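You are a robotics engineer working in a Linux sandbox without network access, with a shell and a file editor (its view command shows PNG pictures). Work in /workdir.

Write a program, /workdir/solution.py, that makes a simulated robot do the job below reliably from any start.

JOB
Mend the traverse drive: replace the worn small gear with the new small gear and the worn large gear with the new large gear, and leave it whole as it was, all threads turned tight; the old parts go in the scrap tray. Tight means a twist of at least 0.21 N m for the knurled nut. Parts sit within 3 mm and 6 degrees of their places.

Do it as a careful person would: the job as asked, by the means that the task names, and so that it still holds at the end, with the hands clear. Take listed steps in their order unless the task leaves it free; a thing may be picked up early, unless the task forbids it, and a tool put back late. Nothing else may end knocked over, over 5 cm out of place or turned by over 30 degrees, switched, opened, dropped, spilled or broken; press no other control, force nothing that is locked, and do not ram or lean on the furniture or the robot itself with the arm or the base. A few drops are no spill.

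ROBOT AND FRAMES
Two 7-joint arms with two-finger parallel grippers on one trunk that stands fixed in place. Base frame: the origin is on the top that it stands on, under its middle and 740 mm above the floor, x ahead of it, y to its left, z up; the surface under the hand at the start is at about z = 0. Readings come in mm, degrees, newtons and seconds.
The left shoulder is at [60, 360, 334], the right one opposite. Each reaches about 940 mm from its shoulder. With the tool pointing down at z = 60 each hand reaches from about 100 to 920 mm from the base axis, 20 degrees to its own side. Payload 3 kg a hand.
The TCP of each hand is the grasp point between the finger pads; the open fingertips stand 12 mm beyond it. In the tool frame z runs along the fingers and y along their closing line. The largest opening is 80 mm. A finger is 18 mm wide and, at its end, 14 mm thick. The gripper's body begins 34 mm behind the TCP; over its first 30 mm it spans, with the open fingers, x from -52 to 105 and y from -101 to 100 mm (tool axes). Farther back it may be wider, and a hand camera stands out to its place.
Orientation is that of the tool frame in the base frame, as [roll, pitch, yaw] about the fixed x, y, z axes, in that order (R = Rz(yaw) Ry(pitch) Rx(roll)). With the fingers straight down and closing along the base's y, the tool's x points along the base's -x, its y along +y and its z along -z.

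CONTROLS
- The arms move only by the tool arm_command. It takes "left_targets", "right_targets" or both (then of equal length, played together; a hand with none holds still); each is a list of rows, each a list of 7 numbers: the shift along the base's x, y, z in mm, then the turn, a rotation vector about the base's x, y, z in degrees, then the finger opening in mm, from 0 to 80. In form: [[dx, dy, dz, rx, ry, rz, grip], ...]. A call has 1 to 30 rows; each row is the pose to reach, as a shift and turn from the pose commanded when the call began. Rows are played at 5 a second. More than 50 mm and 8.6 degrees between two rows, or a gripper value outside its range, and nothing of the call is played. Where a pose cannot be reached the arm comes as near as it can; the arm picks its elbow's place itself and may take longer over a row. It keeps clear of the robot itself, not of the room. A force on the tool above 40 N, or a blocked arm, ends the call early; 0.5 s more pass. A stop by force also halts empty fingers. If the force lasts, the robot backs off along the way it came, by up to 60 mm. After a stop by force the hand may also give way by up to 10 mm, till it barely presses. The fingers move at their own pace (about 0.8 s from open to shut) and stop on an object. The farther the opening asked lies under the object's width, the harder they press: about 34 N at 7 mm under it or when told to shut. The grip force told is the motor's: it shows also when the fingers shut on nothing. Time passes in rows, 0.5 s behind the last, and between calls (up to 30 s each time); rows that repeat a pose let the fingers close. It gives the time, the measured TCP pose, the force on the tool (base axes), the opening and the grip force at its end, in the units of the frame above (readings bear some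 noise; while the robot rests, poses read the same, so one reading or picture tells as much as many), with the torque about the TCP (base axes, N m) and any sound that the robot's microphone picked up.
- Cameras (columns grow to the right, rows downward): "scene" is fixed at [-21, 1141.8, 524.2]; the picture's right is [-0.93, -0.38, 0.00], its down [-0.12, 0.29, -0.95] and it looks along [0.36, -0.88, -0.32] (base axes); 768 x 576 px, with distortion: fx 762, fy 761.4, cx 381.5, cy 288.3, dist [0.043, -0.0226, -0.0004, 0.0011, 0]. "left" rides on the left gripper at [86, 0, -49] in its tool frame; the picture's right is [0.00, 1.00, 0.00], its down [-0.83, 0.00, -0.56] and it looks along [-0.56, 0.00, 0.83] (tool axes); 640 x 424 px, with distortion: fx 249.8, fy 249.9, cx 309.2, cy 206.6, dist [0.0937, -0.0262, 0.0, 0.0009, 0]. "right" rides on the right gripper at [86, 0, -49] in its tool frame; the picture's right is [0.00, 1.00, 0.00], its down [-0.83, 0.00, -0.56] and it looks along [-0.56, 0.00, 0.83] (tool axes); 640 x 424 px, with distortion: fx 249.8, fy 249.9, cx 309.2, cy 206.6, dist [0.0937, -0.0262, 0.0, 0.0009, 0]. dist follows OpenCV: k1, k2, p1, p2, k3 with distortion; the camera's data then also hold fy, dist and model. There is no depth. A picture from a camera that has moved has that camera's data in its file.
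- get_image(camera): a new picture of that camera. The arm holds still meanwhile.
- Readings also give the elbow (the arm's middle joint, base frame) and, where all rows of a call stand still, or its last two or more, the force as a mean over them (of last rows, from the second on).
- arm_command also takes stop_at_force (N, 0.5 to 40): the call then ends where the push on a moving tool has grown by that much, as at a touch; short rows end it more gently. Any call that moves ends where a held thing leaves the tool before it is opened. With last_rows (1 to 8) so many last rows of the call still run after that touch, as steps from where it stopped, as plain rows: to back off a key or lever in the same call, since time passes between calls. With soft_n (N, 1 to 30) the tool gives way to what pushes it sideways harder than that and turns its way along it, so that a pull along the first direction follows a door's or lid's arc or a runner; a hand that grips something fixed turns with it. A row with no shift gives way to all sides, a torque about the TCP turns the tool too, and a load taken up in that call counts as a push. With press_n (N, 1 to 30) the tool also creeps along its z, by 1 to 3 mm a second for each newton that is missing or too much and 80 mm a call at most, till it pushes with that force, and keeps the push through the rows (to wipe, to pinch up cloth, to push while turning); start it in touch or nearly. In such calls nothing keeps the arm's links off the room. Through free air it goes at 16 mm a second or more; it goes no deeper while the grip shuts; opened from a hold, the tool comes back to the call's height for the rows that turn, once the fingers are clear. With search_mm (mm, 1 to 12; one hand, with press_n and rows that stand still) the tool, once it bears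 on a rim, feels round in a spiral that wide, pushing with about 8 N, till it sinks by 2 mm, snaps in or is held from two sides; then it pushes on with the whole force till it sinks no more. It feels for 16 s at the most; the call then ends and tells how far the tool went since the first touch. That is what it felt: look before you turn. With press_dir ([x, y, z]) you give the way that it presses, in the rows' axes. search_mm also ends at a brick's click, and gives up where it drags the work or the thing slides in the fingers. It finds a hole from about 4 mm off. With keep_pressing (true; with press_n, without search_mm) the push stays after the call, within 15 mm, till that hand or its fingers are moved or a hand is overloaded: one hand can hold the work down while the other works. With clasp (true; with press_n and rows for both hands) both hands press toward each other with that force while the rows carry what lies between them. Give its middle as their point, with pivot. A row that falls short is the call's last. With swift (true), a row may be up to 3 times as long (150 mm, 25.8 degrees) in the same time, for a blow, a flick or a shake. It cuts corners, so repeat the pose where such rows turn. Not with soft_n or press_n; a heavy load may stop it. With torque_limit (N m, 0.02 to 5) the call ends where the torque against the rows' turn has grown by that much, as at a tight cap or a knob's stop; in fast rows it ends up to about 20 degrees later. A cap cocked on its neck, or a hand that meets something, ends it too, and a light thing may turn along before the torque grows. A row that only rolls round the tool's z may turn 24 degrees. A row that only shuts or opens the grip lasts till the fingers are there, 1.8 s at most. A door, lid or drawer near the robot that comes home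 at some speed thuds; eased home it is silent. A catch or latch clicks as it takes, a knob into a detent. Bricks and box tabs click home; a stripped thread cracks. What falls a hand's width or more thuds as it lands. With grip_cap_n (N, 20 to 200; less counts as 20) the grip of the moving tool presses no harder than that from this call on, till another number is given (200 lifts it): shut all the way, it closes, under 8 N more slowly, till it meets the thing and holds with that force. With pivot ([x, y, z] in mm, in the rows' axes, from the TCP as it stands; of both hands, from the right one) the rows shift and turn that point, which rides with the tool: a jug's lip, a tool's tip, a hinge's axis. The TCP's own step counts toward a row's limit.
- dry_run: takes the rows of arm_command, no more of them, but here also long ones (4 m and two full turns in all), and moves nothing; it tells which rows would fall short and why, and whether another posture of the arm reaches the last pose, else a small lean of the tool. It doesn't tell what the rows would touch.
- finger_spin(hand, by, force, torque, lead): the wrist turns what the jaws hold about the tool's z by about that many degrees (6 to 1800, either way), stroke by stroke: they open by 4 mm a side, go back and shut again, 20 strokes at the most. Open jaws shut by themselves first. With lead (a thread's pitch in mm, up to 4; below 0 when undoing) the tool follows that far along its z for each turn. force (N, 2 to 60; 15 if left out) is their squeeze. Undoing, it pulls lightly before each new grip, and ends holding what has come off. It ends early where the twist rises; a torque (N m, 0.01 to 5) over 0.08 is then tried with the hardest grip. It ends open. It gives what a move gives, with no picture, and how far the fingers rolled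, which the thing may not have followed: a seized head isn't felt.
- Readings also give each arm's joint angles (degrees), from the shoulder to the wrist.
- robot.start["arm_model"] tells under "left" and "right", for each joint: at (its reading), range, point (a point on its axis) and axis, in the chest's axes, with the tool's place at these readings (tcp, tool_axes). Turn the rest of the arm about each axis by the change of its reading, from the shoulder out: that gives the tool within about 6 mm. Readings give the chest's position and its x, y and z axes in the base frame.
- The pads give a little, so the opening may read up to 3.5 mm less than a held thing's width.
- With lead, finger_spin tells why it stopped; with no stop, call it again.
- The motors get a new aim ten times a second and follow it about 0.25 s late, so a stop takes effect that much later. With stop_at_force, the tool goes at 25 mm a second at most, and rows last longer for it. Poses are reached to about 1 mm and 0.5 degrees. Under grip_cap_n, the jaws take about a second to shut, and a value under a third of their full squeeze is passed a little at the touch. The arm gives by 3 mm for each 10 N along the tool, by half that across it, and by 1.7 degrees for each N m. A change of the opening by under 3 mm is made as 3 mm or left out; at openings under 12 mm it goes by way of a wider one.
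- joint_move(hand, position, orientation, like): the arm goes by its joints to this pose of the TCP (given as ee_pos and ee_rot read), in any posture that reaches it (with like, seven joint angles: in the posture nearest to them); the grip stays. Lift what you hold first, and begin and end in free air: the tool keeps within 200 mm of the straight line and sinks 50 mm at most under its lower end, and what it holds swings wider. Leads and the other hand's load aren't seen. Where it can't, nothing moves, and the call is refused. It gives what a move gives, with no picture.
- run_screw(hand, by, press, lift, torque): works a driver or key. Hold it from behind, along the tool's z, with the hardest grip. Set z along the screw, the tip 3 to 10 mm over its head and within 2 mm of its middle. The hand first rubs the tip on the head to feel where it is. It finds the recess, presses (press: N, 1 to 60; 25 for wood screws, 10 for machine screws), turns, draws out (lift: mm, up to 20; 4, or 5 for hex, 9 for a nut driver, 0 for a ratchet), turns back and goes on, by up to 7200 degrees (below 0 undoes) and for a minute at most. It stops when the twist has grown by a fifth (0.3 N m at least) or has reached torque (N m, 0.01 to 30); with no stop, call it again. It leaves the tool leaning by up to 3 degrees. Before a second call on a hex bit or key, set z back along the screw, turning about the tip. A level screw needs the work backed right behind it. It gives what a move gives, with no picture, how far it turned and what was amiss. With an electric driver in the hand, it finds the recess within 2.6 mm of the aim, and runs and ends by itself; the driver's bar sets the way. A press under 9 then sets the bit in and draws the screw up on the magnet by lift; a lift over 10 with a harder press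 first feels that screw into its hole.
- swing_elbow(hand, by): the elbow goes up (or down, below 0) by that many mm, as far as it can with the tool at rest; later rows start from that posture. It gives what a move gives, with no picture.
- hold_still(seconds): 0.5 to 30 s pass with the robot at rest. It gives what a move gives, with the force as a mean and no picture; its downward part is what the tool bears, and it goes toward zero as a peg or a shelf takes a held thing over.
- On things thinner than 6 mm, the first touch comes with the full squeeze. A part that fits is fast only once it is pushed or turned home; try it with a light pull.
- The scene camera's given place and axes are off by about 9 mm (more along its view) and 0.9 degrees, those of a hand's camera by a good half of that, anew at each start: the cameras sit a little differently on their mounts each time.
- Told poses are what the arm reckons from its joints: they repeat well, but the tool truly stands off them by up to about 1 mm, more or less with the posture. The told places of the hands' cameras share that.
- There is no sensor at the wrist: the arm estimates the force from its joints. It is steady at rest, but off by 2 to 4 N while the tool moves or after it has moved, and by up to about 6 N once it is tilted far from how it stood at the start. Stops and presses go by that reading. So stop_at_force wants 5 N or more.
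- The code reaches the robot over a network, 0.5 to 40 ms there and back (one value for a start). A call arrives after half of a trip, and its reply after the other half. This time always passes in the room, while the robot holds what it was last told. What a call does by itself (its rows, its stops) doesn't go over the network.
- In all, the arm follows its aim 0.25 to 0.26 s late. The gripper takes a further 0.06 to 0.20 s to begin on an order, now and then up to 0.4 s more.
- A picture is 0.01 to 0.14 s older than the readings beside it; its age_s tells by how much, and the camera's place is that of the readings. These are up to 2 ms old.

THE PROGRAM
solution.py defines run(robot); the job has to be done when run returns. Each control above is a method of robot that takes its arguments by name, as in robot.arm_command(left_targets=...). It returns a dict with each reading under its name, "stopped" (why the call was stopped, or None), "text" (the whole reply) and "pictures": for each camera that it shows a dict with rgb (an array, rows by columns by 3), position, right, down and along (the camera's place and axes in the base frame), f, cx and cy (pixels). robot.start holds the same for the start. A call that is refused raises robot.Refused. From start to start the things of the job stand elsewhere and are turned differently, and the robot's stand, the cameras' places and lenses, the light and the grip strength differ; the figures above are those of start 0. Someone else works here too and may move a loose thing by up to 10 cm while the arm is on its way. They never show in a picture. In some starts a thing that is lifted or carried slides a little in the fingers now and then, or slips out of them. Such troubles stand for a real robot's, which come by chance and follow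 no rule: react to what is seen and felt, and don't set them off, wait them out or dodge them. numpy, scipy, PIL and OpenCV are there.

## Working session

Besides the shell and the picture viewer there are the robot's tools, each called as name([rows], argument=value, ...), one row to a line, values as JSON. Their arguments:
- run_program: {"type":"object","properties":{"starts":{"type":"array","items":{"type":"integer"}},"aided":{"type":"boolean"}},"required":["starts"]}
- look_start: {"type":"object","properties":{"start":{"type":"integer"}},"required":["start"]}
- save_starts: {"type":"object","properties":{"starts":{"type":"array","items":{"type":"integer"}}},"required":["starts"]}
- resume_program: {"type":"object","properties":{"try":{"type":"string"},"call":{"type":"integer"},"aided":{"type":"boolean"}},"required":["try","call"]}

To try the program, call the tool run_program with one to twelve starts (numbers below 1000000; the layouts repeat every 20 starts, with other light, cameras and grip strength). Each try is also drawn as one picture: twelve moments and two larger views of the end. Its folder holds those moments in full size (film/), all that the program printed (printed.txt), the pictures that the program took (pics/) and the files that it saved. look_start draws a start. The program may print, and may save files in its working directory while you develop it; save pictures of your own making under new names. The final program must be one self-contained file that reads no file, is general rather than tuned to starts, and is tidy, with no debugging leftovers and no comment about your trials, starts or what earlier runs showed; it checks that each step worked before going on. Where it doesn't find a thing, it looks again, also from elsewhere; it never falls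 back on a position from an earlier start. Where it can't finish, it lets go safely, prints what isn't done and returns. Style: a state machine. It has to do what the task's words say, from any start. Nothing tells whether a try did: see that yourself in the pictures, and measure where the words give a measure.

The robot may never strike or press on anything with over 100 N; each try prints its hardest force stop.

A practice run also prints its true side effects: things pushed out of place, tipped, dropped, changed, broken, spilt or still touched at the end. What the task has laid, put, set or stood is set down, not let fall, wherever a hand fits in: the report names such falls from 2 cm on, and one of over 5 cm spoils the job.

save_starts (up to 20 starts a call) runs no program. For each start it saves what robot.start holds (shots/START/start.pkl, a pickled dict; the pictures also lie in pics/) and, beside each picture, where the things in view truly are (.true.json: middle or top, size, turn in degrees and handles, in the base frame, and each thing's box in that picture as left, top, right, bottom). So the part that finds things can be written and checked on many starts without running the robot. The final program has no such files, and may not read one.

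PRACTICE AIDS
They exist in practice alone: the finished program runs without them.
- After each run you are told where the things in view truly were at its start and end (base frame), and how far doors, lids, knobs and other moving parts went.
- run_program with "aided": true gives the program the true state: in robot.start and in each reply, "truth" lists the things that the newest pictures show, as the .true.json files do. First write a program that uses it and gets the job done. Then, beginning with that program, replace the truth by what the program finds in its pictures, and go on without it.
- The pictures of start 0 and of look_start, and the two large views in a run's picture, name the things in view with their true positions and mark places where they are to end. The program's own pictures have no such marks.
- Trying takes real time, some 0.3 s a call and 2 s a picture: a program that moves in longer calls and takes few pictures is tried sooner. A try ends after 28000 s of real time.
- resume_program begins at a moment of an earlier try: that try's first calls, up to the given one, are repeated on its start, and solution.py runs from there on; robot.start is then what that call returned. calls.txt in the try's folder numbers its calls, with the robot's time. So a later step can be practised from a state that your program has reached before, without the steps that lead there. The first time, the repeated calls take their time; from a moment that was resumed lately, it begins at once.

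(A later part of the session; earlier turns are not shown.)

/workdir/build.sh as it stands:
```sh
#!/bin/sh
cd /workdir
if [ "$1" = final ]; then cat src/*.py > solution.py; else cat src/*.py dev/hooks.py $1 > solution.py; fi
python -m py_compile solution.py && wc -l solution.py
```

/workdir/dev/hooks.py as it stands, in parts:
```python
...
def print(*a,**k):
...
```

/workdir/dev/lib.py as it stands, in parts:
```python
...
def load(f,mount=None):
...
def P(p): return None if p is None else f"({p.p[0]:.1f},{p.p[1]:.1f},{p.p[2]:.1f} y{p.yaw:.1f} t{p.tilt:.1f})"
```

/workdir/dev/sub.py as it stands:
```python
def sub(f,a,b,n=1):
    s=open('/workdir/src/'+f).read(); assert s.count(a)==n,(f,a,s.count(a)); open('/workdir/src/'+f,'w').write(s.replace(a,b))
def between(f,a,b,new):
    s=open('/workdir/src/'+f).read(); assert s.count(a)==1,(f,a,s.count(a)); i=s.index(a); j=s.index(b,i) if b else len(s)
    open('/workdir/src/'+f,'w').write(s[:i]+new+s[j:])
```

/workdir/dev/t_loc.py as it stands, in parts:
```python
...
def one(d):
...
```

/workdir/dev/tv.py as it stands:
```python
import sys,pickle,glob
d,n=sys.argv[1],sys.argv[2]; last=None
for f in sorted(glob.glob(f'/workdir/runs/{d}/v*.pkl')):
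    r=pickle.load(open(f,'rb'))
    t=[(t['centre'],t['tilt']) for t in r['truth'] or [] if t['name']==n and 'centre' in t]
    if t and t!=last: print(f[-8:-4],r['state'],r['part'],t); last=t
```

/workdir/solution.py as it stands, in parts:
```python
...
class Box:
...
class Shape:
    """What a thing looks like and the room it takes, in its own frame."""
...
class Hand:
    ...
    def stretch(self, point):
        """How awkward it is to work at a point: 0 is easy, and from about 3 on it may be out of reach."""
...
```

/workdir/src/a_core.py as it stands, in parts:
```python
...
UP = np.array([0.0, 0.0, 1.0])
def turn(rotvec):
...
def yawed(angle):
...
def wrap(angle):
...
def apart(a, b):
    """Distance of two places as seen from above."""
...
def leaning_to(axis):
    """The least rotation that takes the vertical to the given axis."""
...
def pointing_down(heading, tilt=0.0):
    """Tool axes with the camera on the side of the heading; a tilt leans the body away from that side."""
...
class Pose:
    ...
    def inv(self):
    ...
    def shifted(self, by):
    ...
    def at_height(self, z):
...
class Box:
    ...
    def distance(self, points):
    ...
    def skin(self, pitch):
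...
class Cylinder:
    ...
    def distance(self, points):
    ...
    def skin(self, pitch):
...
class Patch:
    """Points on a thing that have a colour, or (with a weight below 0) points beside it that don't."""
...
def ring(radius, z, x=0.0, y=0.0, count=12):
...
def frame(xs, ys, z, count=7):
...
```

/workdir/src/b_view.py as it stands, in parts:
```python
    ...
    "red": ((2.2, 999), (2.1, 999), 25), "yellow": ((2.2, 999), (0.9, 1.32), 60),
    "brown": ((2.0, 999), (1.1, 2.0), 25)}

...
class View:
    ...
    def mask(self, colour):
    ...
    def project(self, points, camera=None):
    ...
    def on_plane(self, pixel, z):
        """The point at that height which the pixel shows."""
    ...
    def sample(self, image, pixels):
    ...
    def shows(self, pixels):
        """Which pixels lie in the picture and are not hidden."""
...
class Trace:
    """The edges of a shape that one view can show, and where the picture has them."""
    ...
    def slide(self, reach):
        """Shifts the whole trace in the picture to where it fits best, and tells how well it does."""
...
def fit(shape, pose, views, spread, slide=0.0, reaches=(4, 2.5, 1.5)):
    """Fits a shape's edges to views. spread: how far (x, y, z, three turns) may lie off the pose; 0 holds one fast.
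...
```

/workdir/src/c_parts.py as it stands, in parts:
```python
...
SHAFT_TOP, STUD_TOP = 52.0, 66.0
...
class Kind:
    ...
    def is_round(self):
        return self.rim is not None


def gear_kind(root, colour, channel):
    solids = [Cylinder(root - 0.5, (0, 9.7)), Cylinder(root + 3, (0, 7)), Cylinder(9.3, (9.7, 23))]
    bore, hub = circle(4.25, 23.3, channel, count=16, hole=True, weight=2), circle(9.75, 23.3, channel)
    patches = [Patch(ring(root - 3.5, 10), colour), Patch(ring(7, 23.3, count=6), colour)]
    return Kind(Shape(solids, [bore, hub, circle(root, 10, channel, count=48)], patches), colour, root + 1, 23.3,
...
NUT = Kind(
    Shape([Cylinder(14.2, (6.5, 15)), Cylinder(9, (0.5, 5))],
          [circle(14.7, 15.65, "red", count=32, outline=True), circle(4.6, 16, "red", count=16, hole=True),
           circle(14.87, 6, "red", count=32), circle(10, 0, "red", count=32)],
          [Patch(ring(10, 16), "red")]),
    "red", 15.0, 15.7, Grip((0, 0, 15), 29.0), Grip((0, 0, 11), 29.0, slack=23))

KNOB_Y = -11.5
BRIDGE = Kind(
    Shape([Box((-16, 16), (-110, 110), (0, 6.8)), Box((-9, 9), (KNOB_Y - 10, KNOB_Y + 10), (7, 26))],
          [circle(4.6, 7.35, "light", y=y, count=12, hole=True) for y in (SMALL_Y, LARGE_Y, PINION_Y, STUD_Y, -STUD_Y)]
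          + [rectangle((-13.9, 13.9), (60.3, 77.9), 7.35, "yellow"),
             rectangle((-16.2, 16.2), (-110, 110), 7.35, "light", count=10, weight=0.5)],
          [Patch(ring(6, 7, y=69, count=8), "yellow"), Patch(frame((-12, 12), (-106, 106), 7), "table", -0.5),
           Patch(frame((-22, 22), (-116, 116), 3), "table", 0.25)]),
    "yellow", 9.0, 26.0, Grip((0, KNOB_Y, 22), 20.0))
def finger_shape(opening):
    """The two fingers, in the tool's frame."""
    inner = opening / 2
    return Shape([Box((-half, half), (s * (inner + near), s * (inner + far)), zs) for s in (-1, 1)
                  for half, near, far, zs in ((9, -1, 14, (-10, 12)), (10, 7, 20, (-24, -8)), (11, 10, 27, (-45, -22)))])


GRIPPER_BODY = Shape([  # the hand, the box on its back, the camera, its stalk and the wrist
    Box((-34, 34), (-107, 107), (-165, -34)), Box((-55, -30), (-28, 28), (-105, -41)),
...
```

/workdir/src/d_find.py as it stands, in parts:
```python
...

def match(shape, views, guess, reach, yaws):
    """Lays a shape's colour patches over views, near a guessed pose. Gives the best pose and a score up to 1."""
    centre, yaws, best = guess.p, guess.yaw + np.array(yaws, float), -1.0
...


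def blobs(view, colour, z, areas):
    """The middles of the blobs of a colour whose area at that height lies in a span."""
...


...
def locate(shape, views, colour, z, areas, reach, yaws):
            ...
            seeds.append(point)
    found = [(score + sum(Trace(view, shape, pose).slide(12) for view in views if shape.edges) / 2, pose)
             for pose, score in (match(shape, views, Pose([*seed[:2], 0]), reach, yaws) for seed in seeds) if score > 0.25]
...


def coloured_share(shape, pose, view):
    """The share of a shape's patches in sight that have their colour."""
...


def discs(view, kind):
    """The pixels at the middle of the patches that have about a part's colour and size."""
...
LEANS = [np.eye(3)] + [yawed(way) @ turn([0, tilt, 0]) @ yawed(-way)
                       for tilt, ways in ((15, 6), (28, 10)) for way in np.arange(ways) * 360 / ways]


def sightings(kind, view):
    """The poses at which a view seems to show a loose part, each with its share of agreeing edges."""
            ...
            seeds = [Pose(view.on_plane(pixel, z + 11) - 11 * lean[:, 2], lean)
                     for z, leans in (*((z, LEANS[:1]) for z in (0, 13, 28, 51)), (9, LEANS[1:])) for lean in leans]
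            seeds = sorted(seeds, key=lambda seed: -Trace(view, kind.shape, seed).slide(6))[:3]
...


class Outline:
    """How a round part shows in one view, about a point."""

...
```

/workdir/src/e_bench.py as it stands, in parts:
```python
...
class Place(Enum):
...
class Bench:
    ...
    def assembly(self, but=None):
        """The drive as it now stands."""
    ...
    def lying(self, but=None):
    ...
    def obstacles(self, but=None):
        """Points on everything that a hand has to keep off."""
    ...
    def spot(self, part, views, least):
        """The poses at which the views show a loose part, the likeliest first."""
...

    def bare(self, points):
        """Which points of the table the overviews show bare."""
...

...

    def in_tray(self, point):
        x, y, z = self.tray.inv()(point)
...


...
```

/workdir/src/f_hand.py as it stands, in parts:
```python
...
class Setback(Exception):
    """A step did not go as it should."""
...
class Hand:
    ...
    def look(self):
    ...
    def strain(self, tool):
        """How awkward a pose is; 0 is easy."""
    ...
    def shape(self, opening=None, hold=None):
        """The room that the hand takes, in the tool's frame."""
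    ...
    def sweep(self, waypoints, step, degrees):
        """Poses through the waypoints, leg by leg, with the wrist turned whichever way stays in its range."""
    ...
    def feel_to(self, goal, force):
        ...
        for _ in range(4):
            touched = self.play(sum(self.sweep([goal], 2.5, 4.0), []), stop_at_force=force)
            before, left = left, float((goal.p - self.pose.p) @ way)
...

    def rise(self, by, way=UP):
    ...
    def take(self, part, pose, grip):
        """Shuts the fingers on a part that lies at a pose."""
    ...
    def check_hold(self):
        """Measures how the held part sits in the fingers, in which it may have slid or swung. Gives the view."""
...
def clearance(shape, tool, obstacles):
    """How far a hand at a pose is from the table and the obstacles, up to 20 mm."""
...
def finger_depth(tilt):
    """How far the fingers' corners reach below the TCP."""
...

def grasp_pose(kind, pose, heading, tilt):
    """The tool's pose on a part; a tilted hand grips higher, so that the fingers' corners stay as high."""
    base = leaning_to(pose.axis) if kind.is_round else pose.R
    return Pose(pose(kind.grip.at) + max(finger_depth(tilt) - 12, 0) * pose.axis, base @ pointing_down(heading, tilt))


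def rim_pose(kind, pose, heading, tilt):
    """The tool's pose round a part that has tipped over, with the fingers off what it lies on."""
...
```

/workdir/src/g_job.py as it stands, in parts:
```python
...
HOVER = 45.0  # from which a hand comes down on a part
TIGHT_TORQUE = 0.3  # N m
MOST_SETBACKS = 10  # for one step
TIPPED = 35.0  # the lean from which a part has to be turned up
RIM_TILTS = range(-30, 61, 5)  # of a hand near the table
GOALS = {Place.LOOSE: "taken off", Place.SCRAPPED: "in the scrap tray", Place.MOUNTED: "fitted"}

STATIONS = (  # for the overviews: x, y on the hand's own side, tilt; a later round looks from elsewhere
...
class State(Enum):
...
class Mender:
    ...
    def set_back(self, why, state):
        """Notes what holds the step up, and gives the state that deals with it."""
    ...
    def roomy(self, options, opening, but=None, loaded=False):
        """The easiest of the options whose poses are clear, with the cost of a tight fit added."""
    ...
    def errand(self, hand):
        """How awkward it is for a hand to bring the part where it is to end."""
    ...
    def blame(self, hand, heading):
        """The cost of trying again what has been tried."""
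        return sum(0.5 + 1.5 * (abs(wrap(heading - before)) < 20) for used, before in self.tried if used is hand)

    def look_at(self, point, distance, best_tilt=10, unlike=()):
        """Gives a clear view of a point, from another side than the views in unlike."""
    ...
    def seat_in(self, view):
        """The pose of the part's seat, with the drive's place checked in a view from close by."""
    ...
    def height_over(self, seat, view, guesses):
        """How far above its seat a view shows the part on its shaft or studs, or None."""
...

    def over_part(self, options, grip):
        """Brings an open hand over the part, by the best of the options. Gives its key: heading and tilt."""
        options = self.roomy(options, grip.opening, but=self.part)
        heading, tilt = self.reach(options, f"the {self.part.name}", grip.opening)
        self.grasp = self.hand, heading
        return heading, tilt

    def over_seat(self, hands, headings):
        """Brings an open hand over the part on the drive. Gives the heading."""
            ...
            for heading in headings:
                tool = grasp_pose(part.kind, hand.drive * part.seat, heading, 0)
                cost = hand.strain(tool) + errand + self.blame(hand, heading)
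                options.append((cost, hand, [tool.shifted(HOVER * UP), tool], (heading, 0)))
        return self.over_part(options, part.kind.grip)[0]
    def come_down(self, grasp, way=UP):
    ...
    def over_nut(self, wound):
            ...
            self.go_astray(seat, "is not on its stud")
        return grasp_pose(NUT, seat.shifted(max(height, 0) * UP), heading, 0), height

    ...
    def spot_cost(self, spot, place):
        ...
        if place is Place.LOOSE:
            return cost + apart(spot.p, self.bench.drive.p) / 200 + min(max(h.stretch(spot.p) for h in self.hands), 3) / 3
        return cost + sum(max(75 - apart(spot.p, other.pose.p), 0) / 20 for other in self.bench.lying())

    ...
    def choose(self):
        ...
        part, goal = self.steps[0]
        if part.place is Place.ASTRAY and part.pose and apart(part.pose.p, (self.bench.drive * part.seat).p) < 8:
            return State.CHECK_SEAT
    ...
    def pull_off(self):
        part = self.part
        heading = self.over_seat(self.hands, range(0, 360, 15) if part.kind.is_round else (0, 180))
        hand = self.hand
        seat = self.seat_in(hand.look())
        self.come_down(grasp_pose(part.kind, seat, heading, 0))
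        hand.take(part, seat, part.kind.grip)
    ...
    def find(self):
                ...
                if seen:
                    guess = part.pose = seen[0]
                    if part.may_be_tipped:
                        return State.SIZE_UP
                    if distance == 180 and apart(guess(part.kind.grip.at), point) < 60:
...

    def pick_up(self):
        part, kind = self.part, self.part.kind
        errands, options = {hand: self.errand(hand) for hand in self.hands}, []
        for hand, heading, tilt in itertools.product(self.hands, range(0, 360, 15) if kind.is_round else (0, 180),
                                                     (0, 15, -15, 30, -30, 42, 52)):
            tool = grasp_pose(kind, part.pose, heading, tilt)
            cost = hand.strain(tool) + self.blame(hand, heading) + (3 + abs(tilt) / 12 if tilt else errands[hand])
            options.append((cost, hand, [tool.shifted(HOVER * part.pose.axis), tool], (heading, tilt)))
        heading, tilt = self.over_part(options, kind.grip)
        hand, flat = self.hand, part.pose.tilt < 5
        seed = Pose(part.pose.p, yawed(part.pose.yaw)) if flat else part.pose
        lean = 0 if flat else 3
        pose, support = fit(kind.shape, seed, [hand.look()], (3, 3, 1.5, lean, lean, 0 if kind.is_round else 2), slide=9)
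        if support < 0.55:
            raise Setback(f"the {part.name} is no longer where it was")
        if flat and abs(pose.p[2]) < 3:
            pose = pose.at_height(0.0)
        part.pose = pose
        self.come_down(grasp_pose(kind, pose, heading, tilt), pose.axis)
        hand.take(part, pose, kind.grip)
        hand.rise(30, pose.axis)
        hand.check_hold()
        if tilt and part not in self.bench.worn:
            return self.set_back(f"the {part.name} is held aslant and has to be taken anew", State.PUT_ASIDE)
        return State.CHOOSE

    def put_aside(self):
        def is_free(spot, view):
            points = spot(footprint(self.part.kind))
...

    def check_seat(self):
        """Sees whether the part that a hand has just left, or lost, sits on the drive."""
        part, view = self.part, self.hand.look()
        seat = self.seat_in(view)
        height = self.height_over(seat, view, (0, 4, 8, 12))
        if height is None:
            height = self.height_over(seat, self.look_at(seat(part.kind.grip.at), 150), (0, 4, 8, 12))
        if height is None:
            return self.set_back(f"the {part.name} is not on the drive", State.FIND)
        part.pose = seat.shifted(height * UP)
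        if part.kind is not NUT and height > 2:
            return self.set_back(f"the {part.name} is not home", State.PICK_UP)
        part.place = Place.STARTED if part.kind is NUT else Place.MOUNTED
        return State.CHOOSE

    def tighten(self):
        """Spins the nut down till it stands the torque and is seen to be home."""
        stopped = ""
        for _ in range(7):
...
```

```bash
cd /workdir && python - <<'E'
exec(open('dev/lib.py').read())
v=load(sorted(glob.glob('runs/024_start85/v*.pkl'))[30])
for t in v.truth: print(t)
E
```

```text
{'name': 'brass pinion', 'centre': [220.0, 66.0, 30.0], 'size': [32.0, 31.0, 24.0], 'yaw': -90.0, 'tilt': 0, 'foot_top_z': [18.0, 42.0]}
{'name': 'small gear', 'centre': [261.0, 174.0, 12.0], 'size': [43.0, 43.0, 24.0], 'yaw': -137.0, 'tilt': 0, 'foot_top_z': [0.0, 24.0]}
{'name': 'large gear', 'centre': [272.0, 287.0, 24.0], 'size': [56.0, 55.0, 24.0], 'yaw': 81.0, 'tilt': 0, 'foot_top_z': [12.0, 36.0]}
{'name': 'shaft bridge', 'centre': [220.0, 20.0, 57.0], 'size': [220.0, 32.0, 26.0], 'yaw': -90.0, 'tilt': 0, 'foot_top_z': [44.0, 70.0]}
{'name': 'knurled nut', 'centre': [320.0, 80.0, 43.0], 'size': [30.0, 29.0, 16.0], 'yaw': 42.0, 'tilt': 0, 'foot_top_z': [35.0, 52.0]}
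{'name': 'knurled nut', 'centre': [320.0, -40.0, 8.0], 'size': [30.0, 29.0, 16.0], 'yaw': 80.0, 'tilt': 0, 'foot_top_z': [0.0, 16.0]}
{'name': 'worn small gear', 'centre': [220.0, 32.0, 30.0], 'size': [43.0, 43.0, 24.0], 'yaw': -90.0, 'tilt': 0, 'foot_top_z': [18.0, 42.0]}
{'name': 'worn large gear', 'centre': [220.0, -15.0, 30.0], 'size': [56.0, 55.0, 24.0], 'yaw': -90.0, 'tilt': 0, 'foot_top_z': [18.0, 42.0]}
{'name': 'scrap tray', 'top': [270.0, -320.0, 4.0], 'size': [134.0, 174.0], 'yaw': -90.0}
{'name': 'leaflet', 'centre': [504.0, 36.0, 133.0], 'size': [420.0, 193.0, 265.0], 'yaw': -82.0, 'tilt': 0, 'foot_top_z': [0.0, 265.0]}
{'name': 'spares board', 'centre': [252.0, 334.0, 12.0], 'size': [100.0, 170.0, 24.0], 'yaw': -102.0, 'tilt': 0, 'foot_top_z': [0.0, 24.0]}
{'name': 'scrap tray', 'centre': [270.0, -320.0, 18.0], 'size': [150.0, 190.0, 35.0], 'yaw': -90.0, 'tilt': 0, 'foot_top_z': [0.0, 35.0]}
```

```bash
cd /workdir && for s in 85 101 87 91; do echo == $s; python dev/tv.py 024_start$s "shaft bridge" | cut -c1-110| tail -4; grep -n "FORCED SLIP bridge" runs/024_start$s/log.txt | cut -c1-80;  grep "STATE\|  view" runs/024_start$s/log.txt | grep -A4 "FIND bridge" | grep view | awk '{print $NF}' | tr '\n' ' '; echo; done
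python - <<'E'
exec(open('/workdir/dev/lib.py').read())
ims=[]
for s,n in ((85,35),(85,36),(85,37),(85,39)):
    ims.append(load(f'/workdir/runs/024_start{s}/v{n:03d}.pkl').raw[...,::-1])
cv2.imwrite('/tmp/m.png',np.vstack([np.hstack(ims[:2]),np.hstack(ims[2:])]))
E
```

```text
== 85
v001 SURVEY None [([220.0, 20.0, 57.0], 0)]
v034 PUT_ASIDE bridge [([220.0, 20.0, 91.0], 0)]
v035 FIND None [([245.0, 16.0, 49.0], 21)]
245:[678 c199] FORCED SLIP bridge (220.5,8.8,99.3 h-85.8 t0.2)
35 36 37 43 44 45 46 54 55 56 57 65 66 67 68 79 80 81 82 90 91 92 93 101 102 103 104 112 113 114 115 123 124 125 126 134 135 136 137 
== 101
v043 PUT_ASIDE bridge [([440.0, -320.0, 47.0], 0)]
v044 PUT_ASIDE None [([439.0, -320.0, 13.0], 0)]
v082 PICK_UP bridge [([438.0, -319.0, 43.0], 0)]
v083 CHECK_SEAT None [([346.0, 32.0, 15.0], 148)]
248:[665 c201] FORCED SLIP bridge (220.8,58.8,100.5 h201.8 t0.3)
699:[1123 c584] FORCED SLIP bridge (220.6,58.1,99.6 h180.1 t0.6)
35 36 37 80 81 82 85 86 87 93 94 95 98 99 100 103 104 105 108 109 110 113 114 115 118 119 120 123 124 125 
== 87
v001 SURVEY None [([320.0, 70.0, 57.0], 0)]
v027 PUT_ASIDE bridge [([319.0, 70.0, 90.0], 0)]
v028 FIND None [([320.0, 70.0, 57.0], 0)]
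191:[601 c154] FORCED SLIP bridge (252.8,38.3,99.5 h0.1 t0.2)
28 29 30 36 37 38 39 47 48 49 55 56 57 58 66 67 68 71 72 73 79 80 81 87 88 89 90 98 99 100 106 107 108 
== 91
v001 SURVEY None [([270.0, 20.0, 57.0], 0)]
v034 PUT_ASIDE bridge [([270.0, 20.0, 91.0], 0)]
v035 FIND None [([270.0, 20.0, 57.0], 0)]
242:[647 c196] FORCED SLIP bridge (214.9,28.5,99.6 h-0.0 t0.4)
35 36 37 43 44 45 46 54 55 56 57 65 66 67 68 76 77 78 79 87 88 89 90 98 99 100 106 107 108 109 117 118 119 125 126 127 128 
```

View /tmp/m.png

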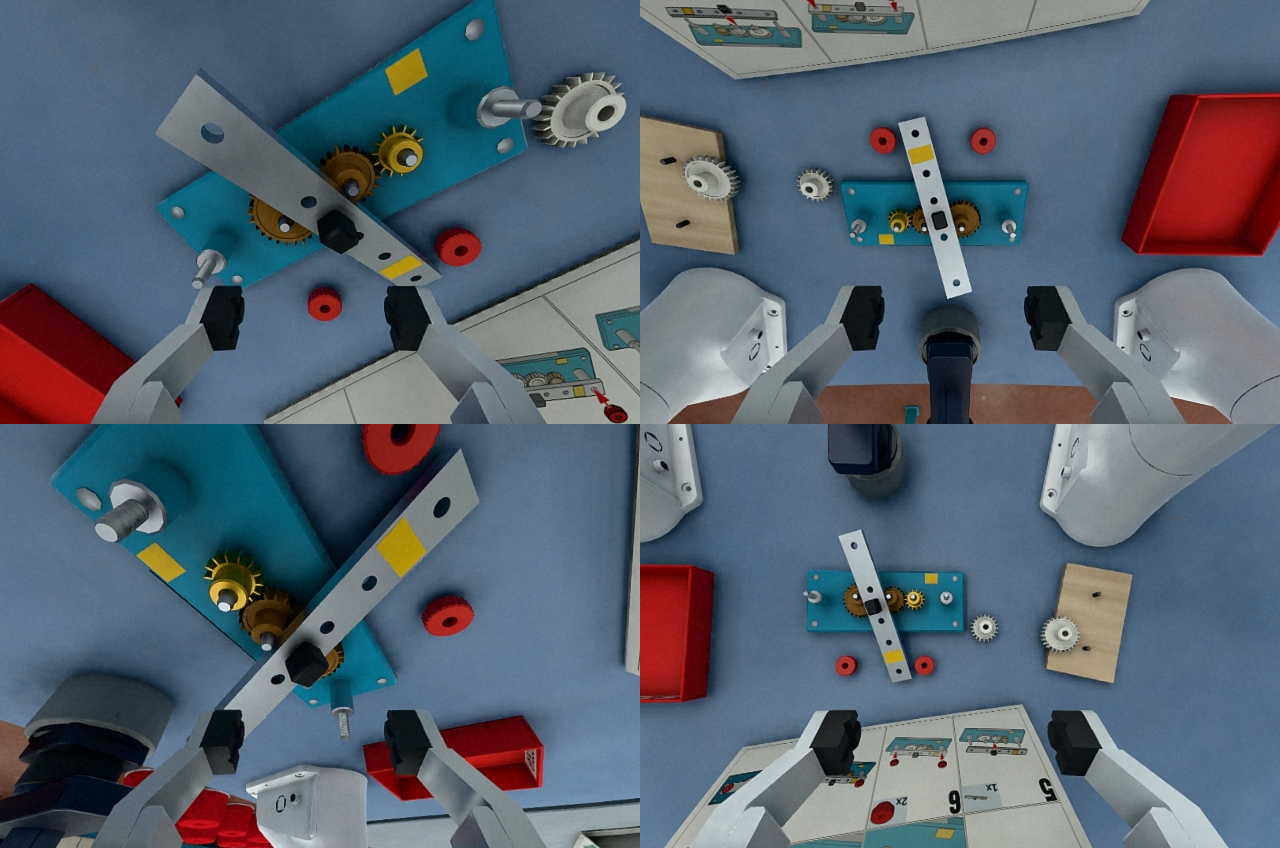

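```bash
cd /workdir && cp -r src old/src_024 && cat > /tmp/ed.py <<'E'
exec(open('/workdir/dev/sub.py').read())
sub('b_view.py','''    "brown": ((2.0, 999), (1.1, 2.0), 25)}''','''    "brown": ((2.0, 999), (1.1, 2.0), 25), "blue": ((0.0, 0.74), (0.0, 0.89), 30)}''')
sub('c_parts.py','''KNOB_Y = -11.5
''','''KNOB_Y, MARK = -11.5, np.array([0, 69, 7.0])
''')
sub('c_parts.py','''          [Patch(ring(6, 7, y=69, count=8), "yellow"), Patch(frame((-12, 12), (-106, 106), 7), "table", -0.5),
           Patch(frame((-22, 22), (-116, 116), 3), "table", 0.25)]),''','''          [Patch(ring(6, 0, count=8) + MARK, "yellow"), Patch(frame((-11, 11), (-106, 106), 7, count=11), "blue", -0.5),
           Patch(frame((-23, 23), (-117, 117), 3, count=11), "blue", 0.25)]),''')
between('d_find.py','def match(','def blobs(','''def patch_scores(shape, views, turns, places):
    """How well a shape's colour patches agree with views, up to 1, for arrays of rotations and places."""
    scores = seen = 0.0
    for patch in shape.patches:
        points = patch.points @ np.swapaxes(turns, -1, -2) + places[..., None, :]
        for view in views:
            pixels = view.project(points)
            shown = view.shows(pixels)
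            scores = scores + patch.weight * np.sum(shown * (2 * view.sample(view.mask(patch.colour), pixels) - 1), -1)
            seen = seen + abs(patch.weight) * shown.sum(-1)
    return scores / max(seen.max(), 0.5 * sum(abs(patch.weight) * len(patch.points) for patch in shape.patches))


def match(shape, views, centre, reach, yaws):
    """Lays a shape on the table near a point, where its colours agree best with views. Gives the pose and its score."""
    count, yaw_step = int(np.clip(reach / 4, 4, 12)), yaws[1] - yaws[0]
    for _ in range(3):
        steps = np.linspace(-reach, reach, 2 * count + 1)
        places = np.array([[centre[0] + x, centre[1] + y, 0] for x in steps for y in steps])
        scores = patch_scores(shape, views, np.array([[yawed(yaw)] for yaw in yaws]), places)
        k, j = np.unravel_index(scores.argmax(), scores.shape)
        centre, yaw = places[j], yaws[k]
        reach, count, yaw_step = 1.4 * reach / count, 4, yaw_step / 3
        yaws = yaw + yaw_step * np.arange(-3, 4)
    return Pose(centre, yawed(yaw)), float(scores.max())


''')
between('d_find.py','''    found = [(score + sum(Trace(view''','def coloured_share','''    matches = [match(shape, views, seed, reach, yaws) for seed in seeds]
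    found = [(score + sum(Trace(view, shape, pose).slide(12) for view in views if shape.edges) / 2, pose)
             for pose, score in matches if score > 0.25]
    return max(found, key=lambda entry: entry[0])[1] if found else None


''')
between('d_find.py','def sightings(','class Outline','''BAR_TURNS = np.array([yawed(yaw) @ turn([pitch, 0, 0]) for yaw in range(0, 360, 3) for pitch in (0, -11, 11, -22, 22)])


def round_guesses(view, pixel):
    """Poses that put a round part's middle at a pixel."""
    return [Pose(view.on_plane(pixel, z + 11) - 11 * lean[:, 2], lean)
            for z, leans in (*((z, LEANS[:1]) for z in (0, 13, 28, 51)), (9, LEANS[1:])) for lean in leans]


def bridge_guesses(view, pixel):
    """Poses that put the bridge's yellow mark at a pixel and its bar where the picture has one."""
    marks = np.array([[view.on_plane(pixel, z)] for z in (7, 14, 22, 36, 51, 60, 74)])
    places = marks - BAR_TURNS @ MARK
    sunk = places[..., 2] - 110 * np.abs(BAR_TURNS[:, 2, 1]) < -8
    scores = patch_scores(BRIDGE.shape, [view], BAR_TURNS, places) - sunk
    best = zip(*np.unravel_index(np.argsort(-scores, axis=None)[:24], scores.shape))
    return [Pose(places[k, j], BAR_TURNS[j]) for k, j in best]


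def sightings(kind, view):
    """The poses at which a view seems to show a loose part, each with its share of agreeing edges."""
    guesses, spread = (round_guesses, (15, 15, 6, 10, 10, 0)) if kind.is_round else (bridge_guesses, (15,) * 6)
    found = []
    for pixel in discs(view, kind):
        seeds = sorted(guesses(view, pixel), key=lambda seed: -Trace(view, kind.shape, seed).slide(6))[:3]
        fits = [fit(kind.shape, seed, [view], spread, slide=6) for seed in seeds]
        pose, support = max(fits, key=lambda entry: entry[1] - (entry[0].tilt + entry[0].p[2]) / 400)
        found.append((pose, support * min(1.0, coloured_share(kind.shape, pose, view) / 0.6)))
    return found


''')
sub('d_find.py','''(9, LEANS[1:])''','''(9, LEANS[1:])''')
sub('d_find.py','''for way in np.arange(ways) * 360 / ways]


BAR_TURNS''','''for way in np.arange(ways) * 360 / ways]
BAR_TURNS''')
E
python /tmp/ed.py
cat > dev/t_bridge.py <<'E'
exec(open('/workdir/dev/lib.py').read())
def run(d,nos):
    for n in nos:
        v=load(f'/workdir/runs/{d}/v{n:03d}.pkl')
        tr=[t for t in v.truth or [] if t['name']=='shaft bridge']
        t0=time.time(); s=sorted(sightings(BRIDGE,v),key=lambda e:-e[1]); 
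        tt=(tr[0]['centre'],tr[0]['yaw'],tr[0]['tilt']) if tr else None
        print(d[4:],n,v.rec['state'],tt,'|',[(P(p.shifted(13*p.axis)),round(float(x),2)) for p,x in s[:2]],'%.1fs'%(time.time()-t0))
if __name__=='__main__':
    run('024_start85',[35,36,37,38,39,40,41,42,43,44,45,46,47])
    run('024_start101',[35,36,37,38,39,80,81])
    run('024_start87',[28,29,30,31,32])
    run('024_start91',[35,36,37,38,39])
E
python dev/t_bridge.py
```

```text
start85 35 FIND ([245.0, 16.0, 49.0], -164.0, 21) | [('(245.0,15.9,49.1 y-77.2 t20.4)', 1.0), ('(245.0,15.9,49.1 y-77.2 t20.4)', 1.0)] 1.1s
start85 36 FIND ([245.0, 16.0, 49.0], -164.0, 21) | [('(244.5,16.7,49.2 y-76.2 t19.4)', 1.0), ('(241.2,71.6,18.6 y71.5 t17.9)', 0.37)] 0.9s
start85 37 FIND ([245.0, 16.0, 49.0], -164.0, 21) | [('(245.0,15.8,49.3 y-77.2 t20.5)', 1.0), ('(204.4,114.2,44.1 y-177.3 t19.8)', 0.28)] 1.3s
start85 38 SURVEY ([245.0, 16.0, 49.0], -164.0, 21) | [('(244.5,15.4,48.7 y-77.3 t20.4)', 1.0), ('(250.9,21.5,60.1 y38.2 t26.1)', 0.36)] 0.5s
start85 39 SURVEY ([245.0, 16.0, 49.0], -164.0, 21) | [('(244.5,15.6,49.0 y-77.3 t20.5)', 1.0), ('(214.0,-8.2,15.5 y-3.9 t10.0)', 0.37)] 0.7s
start85 40 SURVEY ([245.0, 16.0, 49.0], -164.0, 21) | [('(239.9,17.6,34.6 y-76.6 t7.5)', 1.0), ('(542.4,79.8,60.9 y-13.0 t13.9)', 0.35)] 0.5s
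start85 41 SURVEY ([245.0, 16.0, 49.0], -164.0, 21) | [('(240.8,24.9,40.2 y-80.1 t17.1)', 1.0), ('(241.6,23.4,41.7 y-79.4 t17.8)', 1.0)] 0.3s
start85 42 SURVEY ([245.0, 16.0, 49.0], -164.0, 21) | [('(244.8,15.6,49.3 y-76.4 t19.3)', 1.0), ('(250.5,107.1,76.5 y149.5 t21.5)', 0.32)] 0.6s
start85 43 FIND ([245.0, 16.0, 49.0], -164.0, 21) | [('(244.9,15.5,49.3 y-77.3 t20.4)', 1.0), ('(244.9,15.5,49.3 y-77.2 t20.4)', 1.0)] 1.5s
start85 44 FIND ([245.0, 16.0, 49.0], -164.0, 21) | [('(244.5,16.7,49.6 y-76.2 t19.5)', 1.0), ('(244.4,16.7,49.6 y-76.3 t19.5)', 1.0)] 1.0s
start85 45 FIND ([245.0, 16.0, 49.0], -164.0, 21) | [('(244.3,15.8,49.3 y-77.4 t20.7)', 1.0), ('(183.3,153.1,35.7 y175.9 t18.7)', 0.35)] 1.2s
start85 46 FIND ([245.0, 16.0, 49.0], -164.0, 21) | [('(245.0,16.1,49.4 y-77.1 t20.4)', 1.0), ('(184.2,157.2,13.7 y-160.5 t3.8)', 0.39)] 1.1s
start85 47 FIND ([245.0, 16.0, 49.0], -164.0, 21) | [('(245.0,15.5,49.1 y-77.2 t20.5)', 1.0), ('(214.9,6.8,30.6 y2.1 t13.9)', 0.29)] 0.5s
start101 35 FIND ([295.0, 61.0, 13.0], 87.0, 0) | [('(295.6,60.4,13.7 y177.4 t0.1)', 1.0), ('(295.6,60.4,13.7 y177.4 t0.1)', 1.0)] 1.1s
start101 36 FIND ([295.0, 61.0, 13.0], 87.0, 0) | [('(295.9,61.2,12.7 y177.4 t0.3)', 0.98), ('(296.0,61.1,12.9 y177.4 t0.4)', 0.98)] 1.3s
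start101 37 FIND ([295.0, 61.0, 13.0], 87.0, 0) | [('(295.5,60.9,13.8 y177.4 t0.4)', 1.0), ('(135.6,102.2,52.9 y-91.0 t11.1)', 0.23)] 0.9s
start101 38 PICK_UP ([295.0, 61.0, 13.0], 87.0, 0) | [('(295.2,60.7,13.1 y177.4 t0.5)', 1.0)] 0.1s
start101 39 PICK_UP ([295.0, 61.0, 43.0], 87.0, 0) | [('(294.5,60.6,43.8 y177.5 t0.2)', 0.75), ('(284.9,7.4,44.5 y160.2 t21.0)', 0.22)] 0.3s
start101 80 FIND ([439.0, -320.0, 13.0], -90.0, 0) | [('(439.5,-320.0,13.9 y-0.1 t0.1)', 1.0), ('(439.5,-320.0,13.8 y-0.1 t0.1)', 1.0)] 0.3s
start101 81 PICK_UP ([439.0, -320.0, 13.0], -90.0, 0) | [('(439.7,-319.7,14.1 y-0.1 t0.2)', 1.0)] 0.2s
start87 28 FIND ([320.0, 70.0, 57.0], -90.0, 0) | [('(319.9,68.8,56.7 y-0.7 t0.1)', 0.88), ('(343.4,102.4,33.6 y53.8 t13.5)', 0.23)] 0.4s
start87 29 FIND ([320.0, 70.0, 57.0], -90.0, 0) | [('(320.5,69.2,56.9 y-0.7 t0.3)', 0.88), ('(320.5,69.2,57.0 y-0.6 t0.2)', 0.88)] 0.6s
start87 30 FIND ([320.0, 70.0, 57.0], -90.0, 0) | [] 0.0s
start87 31 SURVEY ([320.0, 70.0, 57.0], -90.0, 0) | [] 0.0s
start87 32 SURVEY ([320.0, 70.0, 57.0], -90.0, 0) | [('(320.3,68.5,56.2 y-0.6 t0.3)', 0.93), ('(297.6,68.2,21.5 y15.6 t3.8)', 0.21)] 0.4s
start91 35 FIND ([270.0, 20.0, 57.0], -90.0, 0) | [('(269.0,20.8,56.7 y0.1 t0.2)', 0.89), ('(298.2,39.8,23.1 y-0.6 t20.2)', 0.32)] 0.5s
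start91 36 FIND ([270.0, 20.0, 57.0], -90.0, 0) | [('(269.3,20.8,57.2 y0.1 t1.0)', 0.92), ('(269.3,20.9,57.3 y0.1 t1.2)', 0.92)] 0.5s
start91 37 FIND ([270.0, 20.0, 57.0], -90.0, 0) | [('(269.7,20.1,56.7 y-0.1 t0.1)', 0.9), ('(275.9,14.8,45.3 y1.2 t24.3)', 0.26)] 0.6s
start91 38 SURVEY ([270.0, 20.0, 57.0], -90.0, 0) | [('(264.9,9.7,47.8 y0.8 t3.7)', 0.93), ('(179.1,132.4,40.4 y-131.4 t19.1)', 0.28)] 0.5s
start91 39 SURVEY ([270.0, 20.0, 57.0], -90.0, 0) | [('(269.3,20.1,57.9 y-0.0 t0.7)', 0.99), ('(269.3,20.1,57.9 y-0.0 t0.4)', 0.99)] 0.5s
```

```bash
cd /workdir && cat > /tmp/ed.py <<'E'
exec(open('/workdir/dev/sub.py').read())
# seat check
between('g_job.py','    def check_seat(self):','    def tighten(self):','''    def check_seat(self):
        """Sees whether the part that a hand has just left, or lost, sits on the drive."""
        part, views, height = self.part, [], None
        top = (self.bench.drive * part.seat)(part.kind.grip.at)
        while height is None and len(views) < 2:
            overhead = self.hand and not views and apart(self.hand.pose.p, top) < 20
            views.append(self.hand.look() if overhead else self.look_at(top, 150, unlike=views))
            seat = self.seat_in(views[-1])
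            height = self.height_over(seat, views[-1], (0, 4, 8, 12))
        if height is None:
            return self.set_back(f"the {part.name} is not on its seat", State.FIND)
        part.pose = seat.shifted(height * UP)
        if part.kind is not NUT and height > 2:
            return self.set_back(f"the {part.name} is not home", State.PICK_UP if part.kind.is_round else State.FIND)
        part.place = Place.STARTED if part.kind is NUT else Place.MOUNTED
        return State.CHOOSE

''')
sub('g_job.py','(self.bench.drive * part.seat).p) < 8:','(self.bench.drive * part.seat).p) < 60:')
sub('g_job.py','MOST_SETBACKS = 10','MOST_SETBACKS = 14')
sub('g_job.py','''        return sum(0.5 + 1.5 * (abs(wrap(heading - before)) < 20) for used, before in self.tried if used is hand)''',
'''        return sum(0.5 * (used is hand) + 3 * (abs(wrap(2 * (heading - before))) < 40) for used, before in self.tried)''')
between('g_job.py','    def over_part(self','    def over_seat(','''    def over_part(self, options, grip):
        """Brings an open hand over the part, by the best of the options. Gives its key, which begins with the heading."""
        options = self.roomy(options, grip.opening, but=self.part)
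        key = self.reach(options, f"the {self.part.name}", grip.opening)
        self.grasp = self.hand, key[0]
        return key

''')
sub('g_job.py','[tool.shifted(HOVER * UP), tool], (heading, 0)))','[tool.shifted(HOVER * UP), tool], (heading,)))')
between('g_job.py','    def pick_up(self):','    def put_aside(self):','''    def pick_up(self):
        """Takes a loose part from above; where there is no room for that, aslant or with the fingertips."""
        part, kind = self.part, self.part.kind
        errands, options = {hand: self.errand(hand) for hand in self.hands}, []
        for hand, heading, (tilt, lift) in itertools.product(self.hands, kind.headings, GRASPS):
            tool = grasp_pose(kind, part.pose, heading, tilt, lift)
            awkward = 3 + abs(tilt) / 12 + lift / 2 if tilt or lift else errands[hand]
            options.append((hand.strain(tool) + self.blame(hand, heading) + awkward, hand,
                            [tool.shifted(HOVER * part.pose.axis), tool], (heading, tilt, lift)))
        heading, tilt, lift = self.over_part(options, kind.grip)
        hand, flat = self.hand, part.pose.tilt < 5
        seed, lean = (Pose(part.pose.p, yawed(part.pose.yaw)), 0) if flat else (part.pose, 3)
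        spread = (3, 3, 1.5, lean, lean, 0 if kind.is_round else 2)
        pose, support = fit(kind.shape, seed, [hand.look()], spread, slide=9)
        if support < 0.55:
            raise Setback(f"the {part.name} is no longer where it was")
        if flat and abs(pose.p[2]) < 3:
            pose = pose.at_height(0.0)
        part.pose = pose
        self.come_down(grasp_pose(kind, pose, heading, tilt, lift), pose.axis)
        hand.take(part, pose, kind.grip)
        hand.rise(max(30, STUD_TOP + 10 - pose.p[2]) if self.bench.over_drive(pose.p) else 30, pose.axis)
        hand.check_hold()
        if (tilt or lift) and part not in self.bench.worn:
            return self.set_back(f"the {part.name} is held awkwardly and has to be taken anew", State.PUT_ASIDE)
        return State.CHOOSE

''')
sub('g_job.py','''RIM_TILTS = range(-30, 61, 5)  # of a hand near the table
''','''RIM_TILTS = range(-30, 61, 5)  # of a hand near the table
GRASPS = [(tilt, 0) for tilt in (0, 15, -15, 30, -30, 42, 52)] + [(tilt, 6) for tilt in (0, 15, -15)]  # with the lift
''')
sub('g_job.py','self.over_seat(self.hands, range(0, 360, 15) if part.kind.is_round else (0, 180))','self.over_seat(self.hands, part.kind.headings)')
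sub('c_parts.py','''        return self.rim is not None
''','''        return self.rim is not None

    @property
    def headings(self):
        """With which a hand can take it."""
        return range(0, 360, 15 if self.is_round else 180)
''')
sub('f_hand.py','''def grasp_pose(kind, pose, heading, tilt):''','''def grasp_pose(kind, pose, heading, tilt=0, lift=0):''')
sub('f_hand.py','''    return Pose(pose(kind.grip.at) + max(finger_depth(tilt) - 12, 0) * pose.axis, base @ pointing_down(heading, tilt))''',
'''    lift += max(finger_depth(tilt) - 12, 0)
    return Pose(pose(kind.grip.at) + lift * pose.axis, base @ pointing_down(heading, tilt))''')
sub('g_job.py','hand.drive * part.seat, heading, 0)','hand.drive * part.seat, heading)')
sub('g_job.py','UP), heading, 0), height','UP), heading), height')
sub('g_job.py','grasp_pose(part.kind, seat, heading, 0)','grasp_pose(part.kind, seat, heading)')
sub('f_hand.py','self.sweep([goal], 2.5, 4.0)','self.sweep([goal], 1.7 if self.part else 2.5, 4.0)')
sub('e_bench.py','''    def bare(self, points):''','''    def review(self, view, but):
        """Follows the loose parts that a view shows to have been moved."""
        for part in self.lying(but):
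            if part.place is Place.LOOSE and coloured_share(part.kind.shape, part.pose, view) < 0.7:
                nearby = (pose for pose in self.spot(part, [view], 0.8) if apart(pose.p, part.pose.p) < 130)
                part.pose = next(nearby, part.pose)

    def bare(self, points):''')
sub('e_bench.py','''    def in_tray(self, point):''','''    def over_drive(self, point):
        x, y, _ = self.drive.inv()(point)
        return abs(x) < 60 and abs(y) < 135

    def in_tray(self, point):''')
sub('g_job.py','''                    guess = part.pose = seen[0]
''','''                    guess = part.pose = seen[0]
                    bench.review(views[-1], but=part)
''')
E
python /tmp/ed.py && ./build.sh && cat > dev/t_cover.py <<'E'
exec(open('/workdir/dev/lib.py').read())
import sys
class R: pass
b=Bench(); b.drive=Pose([270,20,0]); h=Hand(None,'left',{})
for name,setup in (('nut, all on',lambda: None),('nut, no nuts',lambda: [setattr(n,'place',Place.HELD) for n in b.nuts])):
    b.nuts[0].place=Place.HELD; setup()
    obs=b.obstacles(); sh=h.shape(NUT.grip.opening); asm=b.assembly(); print(name)
    for x in (0,12,24,30,36,42,64,70,80):
        row=''
        for y in range(-140,141,8):
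            z=14 if abs(x)<48 and abs(y)<122 else 0
            pose=b.drive*Pose([x,y,z])
            if asm.distance(b.drive.inv()(pose(NUT.shape.skin(5.0)))).min()<-0.3: row+='#'; continue
            best='.'
            for k,(tilt,lift) in enumerate(GRASPS):
                if any(clearance(sh,(t:=grasp_pose(NUT,pose,hd,tilt,lift)),obs)>0.5 and all(clearance(sh,t.shifted(s*UP),obs)>0.5 for s in (11,22,34,45)) for hd in NUT.headings):
                    best='0' if k==0 else 'L' if lift else 't'; break
            row+=best
        print('%3d'%x,row)
E
python dev/t_cover.py
```

```text
1890 solution.py
nut, all on
  0 t##################################t
 12 t##t############################t##t
 24 t##ttt#...################...#ttt##t
 30 t##ttttL..############LLLtttttttt##t
 36 t##00tttttt#####LLLtttttttttttttt##t
 42 0##0000tttttttttttttttttttttttttt##t
 64 000000000000ttttttttt0000tttttttt000
 70 000000000000000000000000000000000000
 80 000000000000000000000000000000000000
nut, no nuts
  0 t##################################t
 12 t##t############################t##t
 24 t##ttt#...################...#ttt##t
 30 t##ttttL..############LLLtttttttt##t
 36 t##00tttttt#####LLLtttttttttttt00##t
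 42 0##0000tttttttttttttttttttttt0000##0
 64 000000000000ttttttttt000000000000000
 70 000000000000000000000000000000000000
 80 000000000000000000000000000000000000
```

```bash
cd /workdir && cat > /tmp/ed.py <<'E'
exec(open('/workdir/dev/sub.py').read())
between('f_hand.py','def grasp_pose(','def rim_pose(','''def grasp_pose(kind, pose, heading, tilt=0, offset=(0, 0, 0)):
    """The tool's pose on a part; a tilted hand grips higher, so that the fingers' corners stay as high."""
    axes = (leaning_to(pose.axis) if kind.is_round else pose.R) @ pointing_down(heading, tilt)
    return Pose(pose(kind.grip.at) + max(finger_depth(tilt) - 12, 0) * pose.axis + axes @ offset, axes)


''')
between('g_job.py','GRASPS = ','GOALS','''GRASPS = ([(tilt, (0, 0, 0)) for tilt in (0, 15, -15, 30, -30, 42, 52)]  # each with the tool's offset in its own frame
          + [(tilt, (aside, 0, -6)) for tilt in (0, 15, -15) for aside in (0, 6, -6)])
''')
sub('g_job.py','''        for hand, heading, (tilt, lift) in itertools.product(self.hands, kind.headings, GRASPS):
            tool = grasp_pose(kind, part.pose, heading, tilt, lift)
            awkward = 3 + abs(tilt) / 12 + lift / 2 if tilt or lift else errands[hand]
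''','''        for hand, heading, (tilt, offset) in itertools.product(self.hands, kind.headings, GRASPS):
            tool = grasp_pose(kind, part.pose, heading, tilt, offset)
            awkward = 3 + abs(tilt) / 12 + np.linalg.norm(offset) / 2 if tilt or any(offset) else errands[hand]
''')
sub('g_job.py','(heading, tilt, lift)))','(heading, tilt, offset)))')
sub('g_job.py','heading, tilt, lift = self','heading, tilt, offset = self')
sub('g_job.py','heading, tilt, lift), pose.axis)','heading, tilt, offset), pose.axis)')
sub('g_job.py','if (tilt or lift) and','if (tilt or any(offset)) and')
E
python /tmp/ed.py && ./build.sh && sed -i "s/best='0' if k==0 else 'L' if lift else 't'/best='0' if k==0 else 'A' if lift[0] else 'L' if lift[2] else 't'/" dev/t_cover.py && python dev/t_cover.py; awk 'length>120{print FILENAME":"FNR": "length}' src/*.py
```

```text
1890 solution.py
nut, all on
  0 t##################################t
 12 t##t############################t##t
 24 t##ttt#A..################AAA#ttt##t
 30 t##ttttAAA############ALLtttttttt##t
 36 t##00tttttt#####LLLtttttttttttttt##t
 42 0##0000tttttttttttttttttttttttttt##t
 64 000000000000ttttttttt0000tttttttt000
 70 000000000000000000000000000000000000
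 80 000000000000000000000000000000000000
nut, no nuts
  0 t##################################t
 12 t##t############################t##t
 24 t##ttt#A..################AAA#ttt##t
 30 t##ttttAAA############AAAtttttttt##t
 36 t##00tttttt#####LLLtttttttttttt00##t
 42 0##0000tttttttttttttttttttttt0000##0
 64 000000000000ttttttttt000000000000000
 70 000000000000000000000000000000000000
 80 000000000000000000000000000000000000
src/c_parts.py:111: 121
src/g_job.py:175: 122
src/g_job.py:253: 122
```

```bash
cd /workdir && cat > /tmp/ed.py <<'E'
exec(open('/workdir/dev/sub.py').read())
between('c_parts.py','    inner = opening / 2','GRIPPER_BODY','''    links = ((9, -1, 14, (-10, 12)), (10, 7, 20, (-24, -8)), (11, 10, 27, (-45, -22)))
    return Shape([Box((-half, half), (s * (opening / 2 + near), s * (opening / 2 + far)), zs)
                  for s in (-1, 1) for half, near, far, zs in links])


''')
sub('g_job.py','Brings an open hand over the part, by the best of the options. Gives its key, which begins with the heading.','Brings an open hand over the part by the best option. Gives its key, which begins with the heading.')
sub('g_job.py','''            return cost + apart(spot.p, self.bench.drive.p) / 200 + min(max(h.stretch(spot.p) for h in self.hands), 3) / 3
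''','''            for_both = min(max(hand.stretch(spot.p) for hand in self.hands), 3)
            return cost + apart(spot.p, self.bench.drive.p) / 200 + for_both / 3
''')
E
python /tmp/ed.py && ./build.sh dev/x_slips.py; awk 'length>120{print FILENAME":"FNR": "length}' src/*.py; python -m pyflakes solution.py 2>&1 | head
```

```text
1915 solution.py
python3.13: No module named pyflakes
```

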